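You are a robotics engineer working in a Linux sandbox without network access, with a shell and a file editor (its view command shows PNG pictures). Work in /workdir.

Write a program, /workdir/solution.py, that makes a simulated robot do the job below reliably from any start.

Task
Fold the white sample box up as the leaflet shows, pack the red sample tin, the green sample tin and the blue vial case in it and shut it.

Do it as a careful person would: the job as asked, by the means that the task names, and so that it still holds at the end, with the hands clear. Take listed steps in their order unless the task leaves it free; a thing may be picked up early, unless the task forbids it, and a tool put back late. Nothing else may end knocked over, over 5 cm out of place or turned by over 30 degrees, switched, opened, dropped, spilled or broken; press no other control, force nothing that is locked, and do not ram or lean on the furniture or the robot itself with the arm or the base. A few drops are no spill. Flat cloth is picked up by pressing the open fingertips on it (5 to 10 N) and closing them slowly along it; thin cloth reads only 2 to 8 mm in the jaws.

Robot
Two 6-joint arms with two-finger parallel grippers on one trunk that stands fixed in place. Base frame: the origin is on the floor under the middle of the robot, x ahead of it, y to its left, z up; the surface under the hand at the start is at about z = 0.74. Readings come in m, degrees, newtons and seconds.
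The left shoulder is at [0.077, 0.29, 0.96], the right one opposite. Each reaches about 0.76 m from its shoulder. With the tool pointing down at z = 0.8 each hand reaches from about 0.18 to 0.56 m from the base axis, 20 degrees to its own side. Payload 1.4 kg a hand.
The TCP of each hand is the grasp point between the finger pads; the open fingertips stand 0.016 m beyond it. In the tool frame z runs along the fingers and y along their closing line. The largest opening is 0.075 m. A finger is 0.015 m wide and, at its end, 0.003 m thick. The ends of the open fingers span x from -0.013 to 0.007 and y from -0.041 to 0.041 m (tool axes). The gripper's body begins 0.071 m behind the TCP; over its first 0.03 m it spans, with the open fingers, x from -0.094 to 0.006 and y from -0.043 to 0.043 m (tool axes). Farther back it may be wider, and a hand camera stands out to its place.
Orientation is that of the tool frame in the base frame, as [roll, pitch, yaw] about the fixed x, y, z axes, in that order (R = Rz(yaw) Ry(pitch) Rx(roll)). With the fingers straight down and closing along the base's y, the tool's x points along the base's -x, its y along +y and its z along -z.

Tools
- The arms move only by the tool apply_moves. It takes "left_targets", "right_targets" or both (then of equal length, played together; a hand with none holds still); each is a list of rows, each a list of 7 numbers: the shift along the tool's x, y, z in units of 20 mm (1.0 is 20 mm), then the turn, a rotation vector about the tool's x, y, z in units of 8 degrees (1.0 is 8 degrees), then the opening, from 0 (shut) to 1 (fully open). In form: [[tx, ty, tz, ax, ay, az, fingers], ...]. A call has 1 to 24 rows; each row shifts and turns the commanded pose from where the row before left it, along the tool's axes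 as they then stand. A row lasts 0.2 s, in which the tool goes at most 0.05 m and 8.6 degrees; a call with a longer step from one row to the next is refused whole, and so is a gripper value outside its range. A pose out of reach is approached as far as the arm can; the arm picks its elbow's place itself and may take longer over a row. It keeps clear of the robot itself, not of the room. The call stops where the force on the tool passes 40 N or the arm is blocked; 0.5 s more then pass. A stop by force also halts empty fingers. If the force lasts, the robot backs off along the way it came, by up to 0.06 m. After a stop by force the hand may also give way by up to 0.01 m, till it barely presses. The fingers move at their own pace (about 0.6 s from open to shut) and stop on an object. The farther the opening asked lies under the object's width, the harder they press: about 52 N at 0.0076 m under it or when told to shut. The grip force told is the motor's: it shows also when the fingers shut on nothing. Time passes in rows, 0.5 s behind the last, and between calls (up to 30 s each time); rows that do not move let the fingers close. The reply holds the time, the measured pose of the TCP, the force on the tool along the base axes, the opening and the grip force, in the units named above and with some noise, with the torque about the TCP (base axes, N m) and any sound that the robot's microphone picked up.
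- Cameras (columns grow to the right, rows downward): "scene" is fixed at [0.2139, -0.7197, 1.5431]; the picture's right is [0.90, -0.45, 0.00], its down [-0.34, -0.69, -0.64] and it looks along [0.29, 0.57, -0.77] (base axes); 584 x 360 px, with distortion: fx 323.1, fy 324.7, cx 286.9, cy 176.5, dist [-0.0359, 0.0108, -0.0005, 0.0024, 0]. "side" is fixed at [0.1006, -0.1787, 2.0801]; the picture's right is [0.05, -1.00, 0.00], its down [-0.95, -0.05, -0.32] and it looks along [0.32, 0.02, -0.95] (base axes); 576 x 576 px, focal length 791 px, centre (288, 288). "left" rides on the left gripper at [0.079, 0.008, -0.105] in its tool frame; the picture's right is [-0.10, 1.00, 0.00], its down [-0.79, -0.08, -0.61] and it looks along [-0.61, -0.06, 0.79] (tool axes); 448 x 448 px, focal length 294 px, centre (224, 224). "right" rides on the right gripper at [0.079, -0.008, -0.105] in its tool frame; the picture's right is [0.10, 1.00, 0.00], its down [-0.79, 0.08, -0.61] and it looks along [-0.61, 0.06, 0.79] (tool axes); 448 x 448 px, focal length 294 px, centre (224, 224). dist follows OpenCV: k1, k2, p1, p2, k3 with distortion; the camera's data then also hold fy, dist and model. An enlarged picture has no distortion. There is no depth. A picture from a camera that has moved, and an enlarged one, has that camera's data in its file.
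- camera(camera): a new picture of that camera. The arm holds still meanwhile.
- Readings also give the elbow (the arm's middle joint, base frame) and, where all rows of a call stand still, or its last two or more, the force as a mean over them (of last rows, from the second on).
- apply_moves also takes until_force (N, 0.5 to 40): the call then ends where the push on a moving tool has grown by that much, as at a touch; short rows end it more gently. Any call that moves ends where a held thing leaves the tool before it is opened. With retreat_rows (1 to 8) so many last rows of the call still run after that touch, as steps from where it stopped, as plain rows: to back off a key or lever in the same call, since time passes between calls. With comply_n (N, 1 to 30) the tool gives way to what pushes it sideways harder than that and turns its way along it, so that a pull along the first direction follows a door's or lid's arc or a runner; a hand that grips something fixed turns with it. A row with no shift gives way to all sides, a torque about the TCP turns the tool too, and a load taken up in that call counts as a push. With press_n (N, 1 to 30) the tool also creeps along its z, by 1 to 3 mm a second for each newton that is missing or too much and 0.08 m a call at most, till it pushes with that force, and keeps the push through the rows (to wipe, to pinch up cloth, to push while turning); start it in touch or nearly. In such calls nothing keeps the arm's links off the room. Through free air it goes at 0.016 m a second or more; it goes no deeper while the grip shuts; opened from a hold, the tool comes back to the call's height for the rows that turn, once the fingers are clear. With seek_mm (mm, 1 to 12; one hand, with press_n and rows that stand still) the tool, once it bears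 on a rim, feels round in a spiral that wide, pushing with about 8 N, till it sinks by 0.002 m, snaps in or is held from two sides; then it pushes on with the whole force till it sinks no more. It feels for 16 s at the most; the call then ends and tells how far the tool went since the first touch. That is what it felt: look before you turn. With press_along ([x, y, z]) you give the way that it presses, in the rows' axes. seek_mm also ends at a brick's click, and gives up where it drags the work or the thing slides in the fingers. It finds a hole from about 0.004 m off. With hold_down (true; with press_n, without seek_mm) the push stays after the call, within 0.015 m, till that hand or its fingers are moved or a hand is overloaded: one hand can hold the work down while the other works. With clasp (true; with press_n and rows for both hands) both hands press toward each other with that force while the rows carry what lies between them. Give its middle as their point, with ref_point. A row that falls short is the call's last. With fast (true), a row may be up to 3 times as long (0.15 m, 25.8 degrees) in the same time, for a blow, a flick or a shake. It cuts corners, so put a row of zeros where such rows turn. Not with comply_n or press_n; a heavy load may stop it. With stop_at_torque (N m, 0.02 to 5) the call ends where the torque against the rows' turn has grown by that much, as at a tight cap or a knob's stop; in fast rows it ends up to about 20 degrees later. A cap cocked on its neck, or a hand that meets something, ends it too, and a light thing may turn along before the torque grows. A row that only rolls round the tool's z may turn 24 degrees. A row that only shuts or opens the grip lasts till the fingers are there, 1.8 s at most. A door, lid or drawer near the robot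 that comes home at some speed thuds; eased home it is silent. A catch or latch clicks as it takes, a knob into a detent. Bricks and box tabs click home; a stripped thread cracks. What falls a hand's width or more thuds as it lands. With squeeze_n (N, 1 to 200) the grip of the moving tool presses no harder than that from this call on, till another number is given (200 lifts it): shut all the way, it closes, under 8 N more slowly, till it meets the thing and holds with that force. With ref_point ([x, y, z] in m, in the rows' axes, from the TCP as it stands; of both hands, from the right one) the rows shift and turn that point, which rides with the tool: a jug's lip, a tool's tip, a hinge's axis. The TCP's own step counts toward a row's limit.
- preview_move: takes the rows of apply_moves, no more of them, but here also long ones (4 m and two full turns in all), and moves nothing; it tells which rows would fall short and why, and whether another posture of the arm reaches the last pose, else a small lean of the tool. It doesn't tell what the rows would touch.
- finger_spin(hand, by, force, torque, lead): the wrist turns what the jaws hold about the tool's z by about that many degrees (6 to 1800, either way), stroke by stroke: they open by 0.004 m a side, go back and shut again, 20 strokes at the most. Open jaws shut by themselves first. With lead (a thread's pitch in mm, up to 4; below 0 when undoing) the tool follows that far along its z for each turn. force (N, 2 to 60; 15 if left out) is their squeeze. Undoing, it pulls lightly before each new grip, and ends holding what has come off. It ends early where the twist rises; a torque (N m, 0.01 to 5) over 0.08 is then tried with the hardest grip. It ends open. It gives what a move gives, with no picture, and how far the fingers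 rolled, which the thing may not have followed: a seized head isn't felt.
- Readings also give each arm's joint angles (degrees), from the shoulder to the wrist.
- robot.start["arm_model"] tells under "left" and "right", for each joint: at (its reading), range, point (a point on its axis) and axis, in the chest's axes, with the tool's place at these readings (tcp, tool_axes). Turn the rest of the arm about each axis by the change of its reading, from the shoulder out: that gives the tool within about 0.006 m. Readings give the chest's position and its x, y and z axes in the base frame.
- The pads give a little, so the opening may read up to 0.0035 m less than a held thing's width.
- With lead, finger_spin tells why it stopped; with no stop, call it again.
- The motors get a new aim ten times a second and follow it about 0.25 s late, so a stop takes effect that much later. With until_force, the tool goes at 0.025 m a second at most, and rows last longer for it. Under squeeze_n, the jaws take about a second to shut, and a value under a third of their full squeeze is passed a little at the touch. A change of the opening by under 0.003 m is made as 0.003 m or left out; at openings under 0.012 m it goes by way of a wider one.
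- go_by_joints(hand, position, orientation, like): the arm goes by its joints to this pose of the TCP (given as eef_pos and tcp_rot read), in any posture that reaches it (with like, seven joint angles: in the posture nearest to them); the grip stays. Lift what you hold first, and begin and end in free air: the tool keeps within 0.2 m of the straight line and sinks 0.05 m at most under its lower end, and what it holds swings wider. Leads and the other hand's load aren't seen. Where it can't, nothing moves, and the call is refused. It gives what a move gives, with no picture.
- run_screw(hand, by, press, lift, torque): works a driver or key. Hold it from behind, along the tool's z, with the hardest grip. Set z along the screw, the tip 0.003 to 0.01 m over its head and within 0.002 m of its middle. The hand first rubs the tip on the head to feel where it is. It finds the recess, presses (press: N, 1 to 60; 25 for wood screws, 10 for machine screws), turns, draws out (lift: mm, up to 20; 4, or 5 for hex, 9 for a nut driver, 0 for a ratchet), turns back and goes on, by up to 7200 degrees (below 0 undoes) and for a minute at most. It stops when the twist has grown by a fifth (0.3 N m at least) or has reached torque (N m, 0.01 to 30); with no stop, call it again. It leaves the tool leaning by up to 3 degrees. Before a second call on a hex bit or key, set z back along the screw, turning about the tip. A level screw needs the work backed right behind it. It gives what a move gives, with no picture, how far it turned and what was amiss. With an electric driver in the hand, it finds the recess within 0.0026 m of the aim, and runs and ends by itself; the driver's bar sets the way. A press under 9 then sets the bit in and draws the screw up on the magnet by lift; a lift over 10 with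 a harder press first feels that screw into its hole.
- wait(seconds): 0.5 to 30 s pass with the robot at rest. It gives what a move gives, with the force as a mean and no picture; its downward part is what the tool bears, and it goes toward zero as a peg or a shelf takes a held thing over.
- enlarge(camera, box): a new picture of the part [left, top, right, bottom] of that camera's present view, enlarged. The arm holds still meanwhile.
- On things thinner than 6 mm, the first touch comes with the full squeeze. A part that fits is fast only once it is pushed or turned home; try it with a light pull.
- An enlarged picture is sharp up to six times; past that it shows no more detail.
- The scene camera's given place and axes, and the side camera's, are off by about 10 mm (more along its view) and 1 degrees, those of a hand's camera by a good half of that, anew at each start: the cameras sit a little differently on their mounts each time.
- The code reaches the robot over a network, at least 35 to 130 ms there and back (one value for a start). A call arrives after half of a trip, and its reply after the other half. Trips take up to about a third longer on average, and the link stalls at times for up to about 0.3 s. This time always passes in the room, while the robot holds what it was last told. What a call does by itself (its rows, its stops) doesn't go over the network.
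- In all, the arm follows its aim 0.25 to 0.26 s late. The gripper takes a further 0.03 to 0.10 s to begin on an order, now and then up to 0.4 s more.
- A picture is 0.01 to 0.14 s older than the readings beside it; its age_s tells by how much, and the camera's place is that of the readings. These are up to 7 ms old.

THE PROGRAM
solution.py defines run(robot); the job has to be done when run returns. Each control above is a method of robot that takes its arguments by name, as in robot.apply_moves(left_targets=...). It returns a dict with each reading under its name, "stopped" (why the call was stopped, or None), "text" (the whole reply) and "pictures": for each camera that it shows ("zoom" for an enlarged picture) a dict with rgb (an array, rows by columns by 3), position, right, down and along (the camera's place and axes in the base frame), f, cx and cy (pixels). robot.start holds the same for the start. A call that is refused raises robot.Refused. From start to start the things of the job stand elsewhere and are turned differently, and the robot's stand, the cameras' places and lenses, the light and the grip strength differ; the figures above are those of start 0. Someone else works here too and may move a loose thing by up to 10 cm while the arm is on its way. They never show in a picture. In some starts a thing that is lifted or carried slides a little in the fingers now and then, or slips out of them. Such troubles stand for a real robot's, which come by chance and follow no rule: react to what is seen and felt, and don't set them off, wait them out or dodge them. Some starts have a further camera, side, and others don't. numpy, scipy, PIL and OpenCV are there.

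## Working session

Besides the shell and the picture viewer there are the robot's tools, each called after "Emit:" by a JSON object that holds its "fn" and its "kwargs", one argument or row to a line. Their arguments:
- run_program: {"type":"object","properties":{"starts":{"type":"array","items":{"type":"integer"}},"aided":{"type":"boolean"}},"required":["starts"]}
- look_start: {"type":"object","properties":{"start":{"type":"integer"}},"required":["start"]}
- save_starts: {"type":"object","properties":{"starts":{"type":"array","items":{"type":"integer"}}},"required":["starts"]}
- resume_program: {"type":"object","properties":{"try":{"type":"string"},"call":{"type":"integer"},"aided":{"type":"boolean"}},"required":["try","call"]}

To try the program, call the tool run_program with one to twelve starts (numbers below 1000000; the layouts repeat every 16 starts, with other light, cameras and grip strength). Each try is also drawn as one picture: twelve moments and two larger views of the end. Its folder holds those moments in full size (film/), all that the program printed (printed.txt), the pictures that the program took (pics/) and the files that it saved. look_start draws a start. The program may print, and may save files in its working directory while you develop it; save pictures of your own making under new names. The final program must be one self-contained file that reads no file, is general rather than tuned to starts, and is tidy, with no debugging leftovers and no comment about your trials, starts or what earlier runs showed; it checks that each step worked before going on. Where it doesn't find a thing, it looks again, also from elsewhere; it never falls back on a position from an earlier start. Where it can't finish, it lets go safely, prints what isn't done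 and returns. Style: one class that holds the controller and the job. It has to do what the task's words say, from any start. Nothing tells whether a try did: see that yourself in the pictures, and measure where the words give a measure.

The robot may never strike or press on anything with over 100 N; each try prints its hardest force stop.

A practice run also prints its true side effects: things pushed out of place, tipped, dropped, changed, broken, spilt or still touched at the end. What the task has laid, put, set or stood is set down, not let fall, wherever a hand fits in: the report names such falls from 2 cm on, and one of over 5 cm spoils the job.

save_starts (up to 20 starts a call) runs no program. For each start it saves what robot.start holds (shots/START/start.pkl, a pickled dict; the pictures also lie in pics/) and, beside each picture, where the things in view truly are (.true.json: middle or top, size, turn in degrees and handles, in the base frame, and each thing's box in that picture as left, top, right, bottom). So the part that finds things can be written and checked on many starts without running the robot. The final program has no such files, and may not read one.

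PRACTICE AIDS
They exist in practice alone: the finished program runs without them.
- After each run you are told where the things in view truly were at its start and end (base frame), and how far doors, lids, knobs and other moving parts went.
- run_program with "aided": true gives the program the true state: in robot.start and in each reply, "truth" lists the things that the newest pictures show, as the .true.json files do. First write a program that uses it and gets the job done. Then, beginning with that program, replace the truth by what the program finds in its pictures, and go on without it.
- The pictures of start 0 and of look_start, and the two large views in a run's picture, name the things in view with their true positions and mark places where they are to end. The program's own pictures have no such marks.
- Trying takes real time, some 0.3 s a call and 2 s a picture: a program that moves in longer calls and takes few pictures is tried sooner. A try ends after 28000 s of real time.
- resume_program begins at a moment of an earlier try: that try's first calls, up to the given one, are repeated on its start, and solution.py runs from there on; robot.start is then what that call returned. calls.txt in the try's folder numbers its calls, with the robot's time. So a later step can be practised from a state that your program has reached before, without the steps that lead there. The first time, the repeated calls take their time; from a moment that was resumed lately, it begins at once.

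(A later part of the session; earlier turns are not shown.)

```bash
cd /workdir && ls src exp && wc -l src/* && cat exp/w1.py
```

```text
exp:
all.py
e1.py
e2.py
e3.py
f1.py
f2.py
f3.py
f4.py
g1.py
g2.py
g3.py
g4.py
g5.py
g6.py
g7.py
g8.py
h1.py
i1.py
i2.py
i3.py
i4.py
i5.py
i6.py
j1.py
k1.py
p1.py
p10.py
p2.py
p3.py
p4.py
p5.py
p6.py
p7.py
p8.py
p9.py
q1.py
q2.py
q3.py
q4.py
r1.py
r2.py
r3.py
r4.py
s1.py
w1.py

src:
a_geom.py
b_vision.py
c_ctl.py
d_fold.py
e_lid.py
f_items.py
g_job.py
x_dbg.py
   226 src/a_geom.py
   251 src/b_vision.py
   385 src/c_ctl.py
   322 src/d_fold.py
   140 src/e_lid.py
   215 src/f_items.py
   156 src/g_job.py
    99 src/x_dbg.py
  1794 total


def tpos(s, n):
    t = next((t for t in s.truth if t['name'] == 'white sample box ' + n), None)
    return None if t is None else s.to_box(vec(*t['centre']) * 1000, DOWN)[0]


def trial(s, name='far wing', tilt=-2, force=21, inward=4, squeeze=10, share=.7, close_force=15, close_share=.2, inset=-3, top=12):
    hand = RIGHT
    spot, outward, length, slant = CREASES[name]
    out, hinge, span = rz(outward)[:, 0], vec(*spot, CARD), length - 5

    def station(inset, lean, width, opening=None, force=force, share=1., inward=0):
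        along = out * cos(lean) + UP * sin(lean)
        return (hinge - inset * out + along * width / 2, tool((outward + 90) % 180, lean, outward),
                opening or width, push(*(-force * UP - inward * along), at=-along * width / 2 * share))

    def say(tag):
        p, R = s.tip(hand); a = s.aim(hand)
        log(s.n, tag, p[::2], 'lean', round(-rotvec(R @ tool(90).T)[1], 1), 'F', (vec(*s.state[hand+'_wrist_force'])@s.box_frame()[1])[::2], 'w', round(s.width(hand), 1), 'g', round(s.grip(hand)),
            'wing', tpos(s, 'left lid wing'), s.tfolds().get(name))
    log('TRIAL', tilt, force, inward, squeeze, share, close_force, close_share, inset)
    down = station(10, tilt, length + 15, force=close_force, share=close_share)
    s.approach(hand, down[0] + 55 * UP, down[1], FULL_OPENING, {name: 3}, height=55); say('over')
    s.move({hand: [(down[0] + 25 * UP, *down[1:3]), *landing(down[0], down[3])]}, step=15); say('landed')
    for width in np.linspace(length + 15, span, 6)[1:]:
        s.move({hand: [station(min(10, width - length + 2), tilt, width, force=close_force, share=close_share)]}); say('close')
    s.move({hand: [station(inset, tilt, span, span + 4, share=share)]}, rest=1); say('eased')
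    s.move({hand: [station(inset, tilt, span, span - 8, share=share, inward=inward)]}, rest=4, squeeze_n=squeeze); say('bite')
    for a in np.linspace(tilt, top, 5)[1:]:
        s.move({hand: [station(inset, a - 1.7, span, span - 8, inward=inward), station(inset, a, span, span - 8, inward=inward)]}); say('roll')
    s.move({hand: [station(inset, top, span + 6, span + 11, 12)]}, rest=1, squeeze_n=200)
    free = station(inset, top, span + 6, span + 11, 0)
    s.move({hand: [free, free[0] + 16 * UP, (down[0] + 60 * UP, down[1], FULL_OPENING)]}, step=30, swing=8, rest=1)
    s.loosen_box(4, 1)


def run(robot):
    s = Dbg.make(robot)
    trial(s, tilt=-1)
    trial(s, tilt=-3.5, inward=0)
```

```bash
cd /workdir && cat src/d_fold.py
```

```text
    # ------------------------------------------------------------ holding and moving the blank

    def hold(self, hand, spot, turn, force=17):
        """Has a hand's shut fingers press the card down at spot, unless they do so already."""
        if self.arms[hand].holds != spot:
            self.park(OTHER[hand])
            self.lift_off(hand)
            self.approach(hand, vec(*spot, 65), turn, 0)
            self.move({hand: [vec(*spot, 25), *landing(vec(*spot, CARD + 1), push(z=-force))]}, step=15)
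            self.arms[hand].holds = spot

    def lift_off(self, hand):
        """Takes a hand's load off and raises it above the box's walls."""
        place, other = self.aim(hand)[0], self.aim(RIGHT)[0]
        self.arms[hand].holds = None
        if place[2] < 65:
            paths = {hand: [(None, None, None, push()), vec(*place[:2], 72)]}
            if hand == LEFT and other[2] > 65 and norm((other - place)[:2]) < 150:    # the right forearm lies over the left wrist
                paths[RIGHT] = [other + (0, -50, 0)]
            self.move(paths, step=35, rest=1)

    def park(self, hand):
        """Takes a hand out of the other's way."""
        place, turn = self.to_box(PARKED[hand], DOWN)
        self.lift_off(hand)
        if norm(self.aim(hand)[0] - place) > 25:
            self.move({hand: [(self.aim(hand)[0] + 30 * UP, None, None, push()), (place, turn, FULL_OPENING)]}, step=40, swing=8.3)

    def slide(self, goal):
        """Slides the box toward goal (x, y in the base frame) under the right hand's open fingertips, which slip a little."""
        self.berth, traction = goal, .7
        for stroke in range(5):
            if norm(goal - self.mean[:2]) < 11:
                return True
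            self.park(LEFT)
            turn, shift = tool(-self.mean[3]), vec(*(goal - self.mean[:2]), 0) @ self.box_frame()[1]
            for spot in (vec(0, -20, CARD), vec(-30, -30, CARD), vec(-50, -35, CARD), vec(0, -180, CARD)):
                if self.leeway(RIGHT, (spot, turn), (spot + shift / traction, turn)) > 4:
                    break
            if stroke == 0:
                self.approach(RIGHT, spot + 65 * UP, turn, FULL_OPENING)
            start, shift = self.mean[:2].copy(), vec(*(goal - self.mean[:2]), 0) @ self.box_frame()[1]
            along = shift / norm(shift)
            self.move({RIGHT: [spot + 65 * UP, spot + 25 * UP, *landing(spot, push(z=-14))]}, step=18)
            landed = self.tip(RIGHT)[0]
            self.move({RIGHT: [(None, None, None, push(*(6 * along[:2]), -14)), spot + shift / traction + 4 * along]}, step=14, rest=1)
            moved = self.tip(RIGHT)[0] - landed
            self.trace(RIGHT, 'slid')
            self.move({RIGHT: [(landed * UP + (landed + moved) * (1 - UP), None, None, push(z=-8))]})
            self.lift_off(RIGHT)
            self.mean[:2] += traction * (self.box_frame()[1] @ moved)[:2]
            self.loosen_box(4 + .15 * norm(shift), 2 + .03 * norm(shift))
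            if not self.look(RIGHT, wide=True).good:
                break
            traction = np.clip(norm(self.mean[:2] - start) / max(norm(moved), 1), .55, 1)
        return norm(goal - self.mean[:2]) < 11

    def moor(self, berth):
        """Slides the box to a berth unless it lies near enough to that to be worked on."""
        self.berth, away = berth, self.mean[:2] - berth
        return (-13 < away[0] < 13 and abs(away[1]) < 28) or self.slide(berth)

    def carry(self, side, goal):
        """Takes the box by a raised side wall and slides it to goal (x, y, yaw in the base frame)."""
        self.berth, start = goal[:2], self.mean[[0, 1, 3]]
        if norm(goal[:2] - start[:2]) < 10 and abs(goal[2] - start[2]) < 4:
            return True
        self.park(LEFT)
        out, place, turn = rz(CREASES[side][1])[:, 0], vec(*CREASES[side][0], 22), tool(90) @ ry(-12)
        self.approach(RIGHT, place + 6 * out + 50 * UP, turn, 60, {side: 4})
        self.move({RIGHT: [place + 6 * out, (place + 2 * out, None, 25), (place, None, 0)]}, step=12, rest=4, squeeze_n=45)
        self.trace(RIGHT, 'gripped')
        if self.width(RIGHT) > .8:
            start = self.mean[[0, 1, 3]]
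            poses = np.linspace(start, goal, int(max(norm(goal[:2] - start[:2]) / 15, abs(goal[2] - start[2]) / 3)) + 2)[1:]
            self.loosen_box(5, 2)
            self.move({RIGHT: [self.to_box(vec(x, y, self.mean[2]) + rz(yaw) @ (place + 2 * UP), rz(yaw) @ turn)
                               for x, y, yaw in poses]}, rest=2)
            self.mean[[0, 1, 3]] = goal
        self.move({RIGHT: [(place + 3 * out, None, 20), (place + 8 * out, None, 50), (), place + 8 * out + 60 * UP]},
                  rest=1, squeeze_n=200)
        self.gauge(RIGHT, side, (70,))
        return norm(goal[:2] - self.mean[:2]) < 16 and abs(goal[2] - self.mean[3]) < 6

    # ------------------------------------------------------------ folding

    def pinch(self, name):
        """Lifts a flat panel's edge well off the table with one hand.

        One pad is closed against the panel's edge while the other fingertip, pressed on the card, slides
        just over the crease. The hand then rolls about the crease and takes the panel along.
        """
        if self.folds[name] > 13:
            return True
        hand = LEFT if name == 'inner' else RIGHT
        spot, outward, length, slant = CREASES[name]
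        out, hinge, span = rz(outward)[:, 0], vec(*spot, CARD), length - 5
        tilts = slant + vec(0, 1, -1.3)

        def station(inset, lean, width, opening=None, force=21, share=1., inward=0):
            along = out * cos(lean) + UP * sin(lean)
            return (hinge - inset * out + along * width / 2, tool((outward + 90) % 180, lean, outward) @ ry(-skew),
                    opening or width, push(*(-force * UP - inward * along), at=-along * width / 2 * share))

        if outward == 0 and self.posture(hand, hinge + 22 * out, tool(90))[0][2] < STRETCHED:
            self.slide(self.mean[:2] + (-10, -25))
        # A lean along the crease can spare the wrist, but it weakens the bite.
        for roll, skew in [(54, 0), (50, 0), *sorted(product(range(34, 48, 2), (0, 8, 16, 24)), key=lambda way: way[1] - 1.1 * way[0])]:
            if self.leeway(hand, station(10, -3, length + 15), station(-3, roll, span)) > 2.5:
                break
        for k, tilt in enumerate(np.roll(tilts, -(self.round // 2))):
            self.moor(self.berth)
            self.park(OTHER[hand])
            down = station(10, tilt, length + 15, force=15, share=.2)
            self.approach(hand, down[0] + 55 * UP, down[1], FULL_OPENING, {name: 3},
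                          self.guesses(name, (20, 40) if self.round else ()), 55 if k else 85)
            if self.folds[name] > 18:
                return True
            self.move({hand: [(down[0] + 25 * UP, *down[1:3]), *landing(down[0], down[3])]}, step=15)
            self.move({hand: [station(min(10, width - length + 2), tilt, width, force=15, share=.2)
                              for width in np.linspace(length + 15, span, 6)[1:]]}, rest=1)
            self.move({hand: [station(-3, tilt, span, span + 4, share=.7)]}, rest=1)
            self.move({hand: [station(-3, tilt, span, span - 8, share=.7, inward=4)]}, rest=4, squeeze_n=10 + 1.5 * k)
            self.trace(hand, f'bite {name} {roll} {skew} {tilt}')
            lean = 0
            if self.width(hand) > length - 7.5 and self.grip(hand) > 4:
                lean = roll
                self.move({hand: [station(-3, part, span, span - 8, inward=4) for part in np.linspace(tilt, roll, 25)[1:]]})
                self.call('wait', seconds=1.5)
                self.trace(hand, 'roll')
            held = lean and self.grip(hand) > 3.5
            self.move({hand: [station(-3, lean, span + 6, span + 11, 12)]}, rest=1, squeeze_n=200)
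            free = station(-3, lean, span + 6, span + 11, 0)
            self.move({hand: [free, free[0] + 16 * UP, (down[0] + 60 * UP, down[1], FULL_OPENING)]}, step=30, swing=8, rest=1)
            self.loosen_box(4, 1)
            self.folds[name] = set_angle(roll) - 2 if held else min(lean, 10)
            if self.gauge(hand, name, (0, 20, 40)) > (13 if held else 18):
                return True
        return False

    def sweep(self, name):
        """Pushes a lifted panel far over with a fingertip of the right hand, sets the crease and eases it back."""
        way, (outward, length) = SWEEPS[name], CREASES[name][1:3]
        if self.folds[name] >= way.least:
            return True
        if not self.pinch(name):
            return False
        self.moor(self.berth)
        self.hold(LEFT, *way.holder)
        out, hinge = rz(outward)[:, 0], vec(*way.spot, CARD / 2)

        def station(fold, share=1):
            along, normal = out * cos(fold) + UP * sin(fold), out * sin(fold) - UP * cos(fold)
            force = np.interp(fold, (60, 90, 163), (2.5, 4.5, 7.5)) + way.extra * np.clip((fold - 135) / 20, 0, 1.3)
            force *= share * np.clip((fold - angle) / max(10, angle - 20), 0, 1)
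            turn = rot(np.cross(UP, out) * np.interp(fold, (90, 135), (0, way.lean))) @ way.turn
            if fold < 90:
                depth = min(np.interp(fold, (65, 90), (15, 10)), max(length * sin(fold) * .47, 6))
                place, normal = hinge + length * along + CARD / 2 * normal - depth * UP + way.offset * out, out
            else:
                place = hinge + (length - 10) * along + (CARD / 2 + way.offset * sin(fold)) * normal
            finger = turn[:, 1] * way.opening / 2
            return place - finger, turn, way.opening, push(*(-force * normal), at=finger)

        angle = self.folds[name]
        self.approach(RIGHT, station(angle)[0] + 22 * out + 55 * UP, way.turn, way.opening, {name: 4},
                      self.guesses(name, range(0, 100, 20) if self.round else ()))
        angle = self.folds[name]
        if angle < 9:
            return False
        start, peak = station(angle)[0], way.peak + 4 * (angle > way.least - 12)
        self.move({RIGHT: [start + 22 * out + 20 * UP, start + 18 * out + 11 * UP, start + 15 * out + 7 * UP]}, step=12, rest=1)
        self.trace(RIGHT, 'high')
        self.move({RIGHT: [start + 12 * out + 4 * UP, start + 8 * out + 2 * UP, start + 4 * out + UP]}, step=12, rest=1, mend=.6)
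        self.trace(RIGHT, 'low')
        legs = np.r_[angle, np.linspace(angle + 10, peak, int((peak - angle) / 22) + 2)]
        for first, last in zip(legs, legs[1:]):
            self.move({RIGHT: [station(fold) for fold in np.linspace(first, last, 4)[1:]]}, step=8, mend=.6)
            self.trace(RIGHT, f'leg {last:.0f}')
            if norm(self.lag(RIGHT)) > 22:
                peak = max(first, angle)
                break
        else:
            self.move({RIGHT: [()]}, rest=19, mend=.6)
            self.trace(RIGHT, 'peak')
        back = max(set_angle(peak) - 20, 10)
        above = station(back)[0] + 8 * out + 50 * UP     # the panel doesn't show edge on, so open jaws then go inward
        self.move({RIGHT: [*(station(fold, 0) for fold in np.linspace(peak, back, 7)), above, above - way.opening * out]},
                  step=15, rest=1)
        self.loosen_box(3, 1.5)
        self.folds[name] = max(set_angle(peak) + 3, angle)
        ears = [ear for ear in NAMES if PANELS[ear][0] == name]
        self.folds.update({ear: min(self.folds[ear], -30) for ear in ears if self.folds[ear] < 20 and peak > 145})
        return self.gauge(RIGHT, name, range(0, 101, 20), **dict.fromkeys(ears, 8)) >= way.least

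    def fold_ear(self, which, end):
        """Takes an ear by its faces and turns it in about its crease, while the side wall stays upright."""
        side, ear = which + ' side', f'{which} {end} ear'
        across, along = 1 if which == 'far' else -1, 1 if end == 'front' else -1
        hand, peak, least = (LEFT, 154, 83) if end == 'front' else (RIGHT, 160, 88)
        if self.folds[ear] >= least:
            return True
        peak += 5 * (self.folds[ear] > least - 12)
        self.hold(OTHER[hand], *(((0, -150), tool(0, 20, 70), 20) if hand == LEFT else ON_BASE))

        def spot(fold, radius=38):
            return vec(across * (86.5 - radius * sin(fold)), along * (78.2 + radius * cos(fold)), 31)

        def station(fold, opening):
            return spot(fold), tool(across * along * (fold - 90)) @ ry(-14 * (across > 0) * fold / peak), opening

        def beside():
            """Where the open jaws come down round the ear."""
            if self.folds[ear] > first:
                return spot(self.folds[ear])
            inward = spot(first + 1) - spot(first - 1)
            return spot(self.folds[ear], 40) + 8 * inward / norm(inward)

        first = next((fold for fold in (0, 8, 16) if self.leeway(hand, station(fold, 0)) > 4), 24)
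        self.approach(hand, beside() + 50 * UP, station(max(first, self.folds[ear]), 0)[1], 54, {side: 3, ear: 8},
                      self.guesses(ear, range(-30, 100, 20) if self.round else ()))
        around, first = beside(), max(first, self.folds[ear])
        self.move({hand: [(around + 25 * UP, station(first, 0)[1]), around + 8 * UP, around]}, step=12, rest=1)
        self.move({hand: [((around + spot(first)) / 2, None, 30), station(first, 12)]}, step=8, rest=1)
        self.clench(hand, 0, 22)
        self.trace(hand, 'ear held')
        held = self.width(hand) > 1.8
        if held:
            self.move({hand: [station(fold, 0) for fold in np.linspace(first, peak, 18)[1:]]}, swing=8)
            self.call('wait', seconds=4)
            self.trace(hand, 'ear peak')
            held = self.width(hand) > 1.8
            self.move({hand: [station(fold, 0) for fold in np.linspace(peak, set_angle(peak) + 3, 8)[1:]]}, swing=8)
            self.folds[ear] = set_angle(peak)
        place = self.aim(hand)[0]   # the ear is looked at from beside it, since it doesn't show edge on
        self.move({hand: [(None, None, 25), (), place + 32 * UP, (place + (0, 45 * along, 55), None, 50)]}, rest=1, squeeze_n=200)
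        self.loosen_box(2, 1)
        return self.gauge(hand, ear, (72,) if held else range(-30, 100, 20), **{side: 2}) >= least

    def roll_front(self):
        """Raises the front wall, rolls its inner wall over the ears and presses the tabs home."""
        self.hold(RIGHT, (-40, -10), tool(0, 30, 80))
        if self.folds['front'] > 0:     # the wall has been rolled before, and has sprung back or stuck
            self.approach(LEFT, vec(ROLL_X, 165, 105), ROLL_TURN, 0, dict.fromkeys(WALL, 4), [dict(zip(WALL, folds)) for folds in (
                (51, 24, 72), (53, 6, 72), (53, 6, 50), (53, 6, 32), (28, 4, 24), (4, 2, 18), (88, 52, 122), (88, 15, 105))], 105)
        else:
            self.approach(LEFT, vec(ROLL_X, 198, 70), ROLL_TURN, 0, {'inner': 4})
        front, top, inner = (self.folds[name] for name in WALL)
        self.folds['front'] = max(front, 1)
        if top + inner < 55:
            self.tumble_wall(max(front, 0), inner)
        else:
            self.embrace_wall(front)
        return self.press_tabs()

    def tumble_wall(self, raised, lifted):
        """Pushes on the lifted inner wall, which raises the front wall first and then goes over and down."""
        def station(front, top, inner, depth, opening, force):
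            """One fingertip on the inner wall's outer face, the other that opening (or, below 0, that gap) before the wall."""
            frame, total = panel_frames({'front': front, 'top': top, 'inner': inner})['inner'], front + top + inner
            if total < 90:
                place, along = frame[0] @ vec(ROLL_X, 185, 0) + frame[1] + vec(0, 3.5, -depth), vec(0, -1, 0)
            else:
                place, along = frame[0] @ vec(ROLL_X, 183.9 - depth, 0) + frame[1], vec(0, -sin(total), cos(total))
                place = place + vec(0, np.interp(total, (150, 210), (3, 0)), 0)
            opening = opening if opening > 0 else 83.1 - opening - place[1]
            return place + (0, opening / 2, 0), ROLL_TURN, opening, push(*(force * along))

        parts, grip = np.linspace(raised / 97, 1, 17), np.clip(46.4 * sin(lifted) / 2, 6, 10)
        path = [station(97 * part, 13 * min(1, 3 * part), np.interp(part, parts[[0, -1]], (lifted, 58)),
                        np.interp(part, (.2, .5), (grip, 10)), np.interp(part, (.15, .75), (.1, 58)), 3) for part in parts]
        start = path[0][0]
        self.move({LEFT: [(start + (0, 20, 16), None, path[0][2]), start + (0, 16, 8), start + (0, 11, 3), start + (0, 5, 1)]},
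                  step=12, rest=1, squeeze_n=200)
        self.trace(LEFT, 'low')
        self.move({LEFT: path}, step=10)
        self.trace(LEFT, 'over')
        self.move({LEFT: [station(front, 13, inner, 9, -gap, force) for front, inner, gap, force in (
            (96, 70, 14, 4), (96, 80, 12, 4), (96, 90, 10, 5), (94, 100, 8, 6), (94, 110, 6, 7), (94, 120, 4, 7))]}, step=8, rest=1)
        self.trace(LEFT, 'down')

    def embrace_wall(self, raised):
        """One fingertip holds the front wall upright while the other brings the already bent inner wall down."""
        def station(front, tilt, opening, force, press=0):
            along, inward, span = rx(front)[:, 1], rx(front)[:, 2], vec(0, -cos(tilt), sin(tilt))
            return (vec(ROLL_X, 81.6, CARD / 2) + 28 * along - CARD / 2 * inward + opening / 2 * span, rx(-tilt) @ ROLL_TURN, opening,
                    push(*(force * inward), at=-opening / 2 * span) + push(z=-press, at=opening / 2 * span))

        start = station(raised, 42, FULL_OPENING, 0)
        self.move({LEFT: [(start[0] + rx(raised) @ (0, away, -gap), *start[1:3]) for away, gap in ((60, 12), (25, 12), (6, 8), (0, 3))]},
                  step=15, rest=1, squeeze_n=200)
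        self.trace(LEFT, 'low')
        self.move({LEFT: [station(front, 42, FULL_OPENING, 4) for front in np.linspace(raised, 92, 6)]}, step=10)
        self.move({LEFT: [station(92, 42, 60, 4), station(92, 36, 54, 4)]}, rest=1)
        self.trace(LEFT, 'over')
        self.move({LEFT: [station(92, tilt, opening, 3, press) for tilt, opening, press in (
            (30, 50, 1), (24, 47, 2), (18, 44, 3), (12, 41, 4), (6, 38, 5), (0, 34, 6))]}, step=8, rest=1)
        self.trace(LEFT, 'down')

    def press_tabs(self):
        """Squeezes the rolled wall, which stands between the left hand's fingers, and presses it down till its tabs click."""
        self.move({LEFT: [(vec(ROLL_X, 73, 24), ROLL_TURN, 22, push(z=-5))]}, rest=1)
        heard = self.move({LEFT: [(vec(ROLL_X, 78, 24), ROLL_TURN, 0, push(z=-3))]}, rest=4)
        self.trace(LEFT, 'squeezed')
        doubled = self.width(LEFT) < 14
        heard += self.move({LEFT: [(None, None, max(13, self.width(LEFT)))]}, rest=3)
        # The gripper's body now lies over the middle of the ridge and presses it down.
        for height, force in ((20, 6), (16, 12), (14, 18), (12, 24), (12, 24), (11, 26), (10, 27)) if doubled else ():
            heard += self.move({LEFT: [(vec(ROLL_X, 76, height), ROLL_TURN, 13, push(z=-force, at=(110, 0, 35)))]}, step=6, rest=2)
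            if force > 20:
                heard += self.move({LEFT: [(None, None, 0)]}, rest=4) + self.move({LEFT: [(None, None, 13)]}, rest=3)
            self.trace(LEFT, 'pressed')
            if heard.count('click') >= 2:
                break
        self.move({LEFT: [(None, None, self.width(LEFT) + 18, push())]}, rest=2)
        self.move({LEFT: [self.aim(LEFT)[0] + 60 * UP]})
        self.loosen_box(3, 1.5)
        if heard.count('click') < 2:
            return False
        self.folds.update(dict.fromkeys((*WALL, 'far side', 'near side', 'far front ear', 'near front ear'), 89.5))
        return True
```

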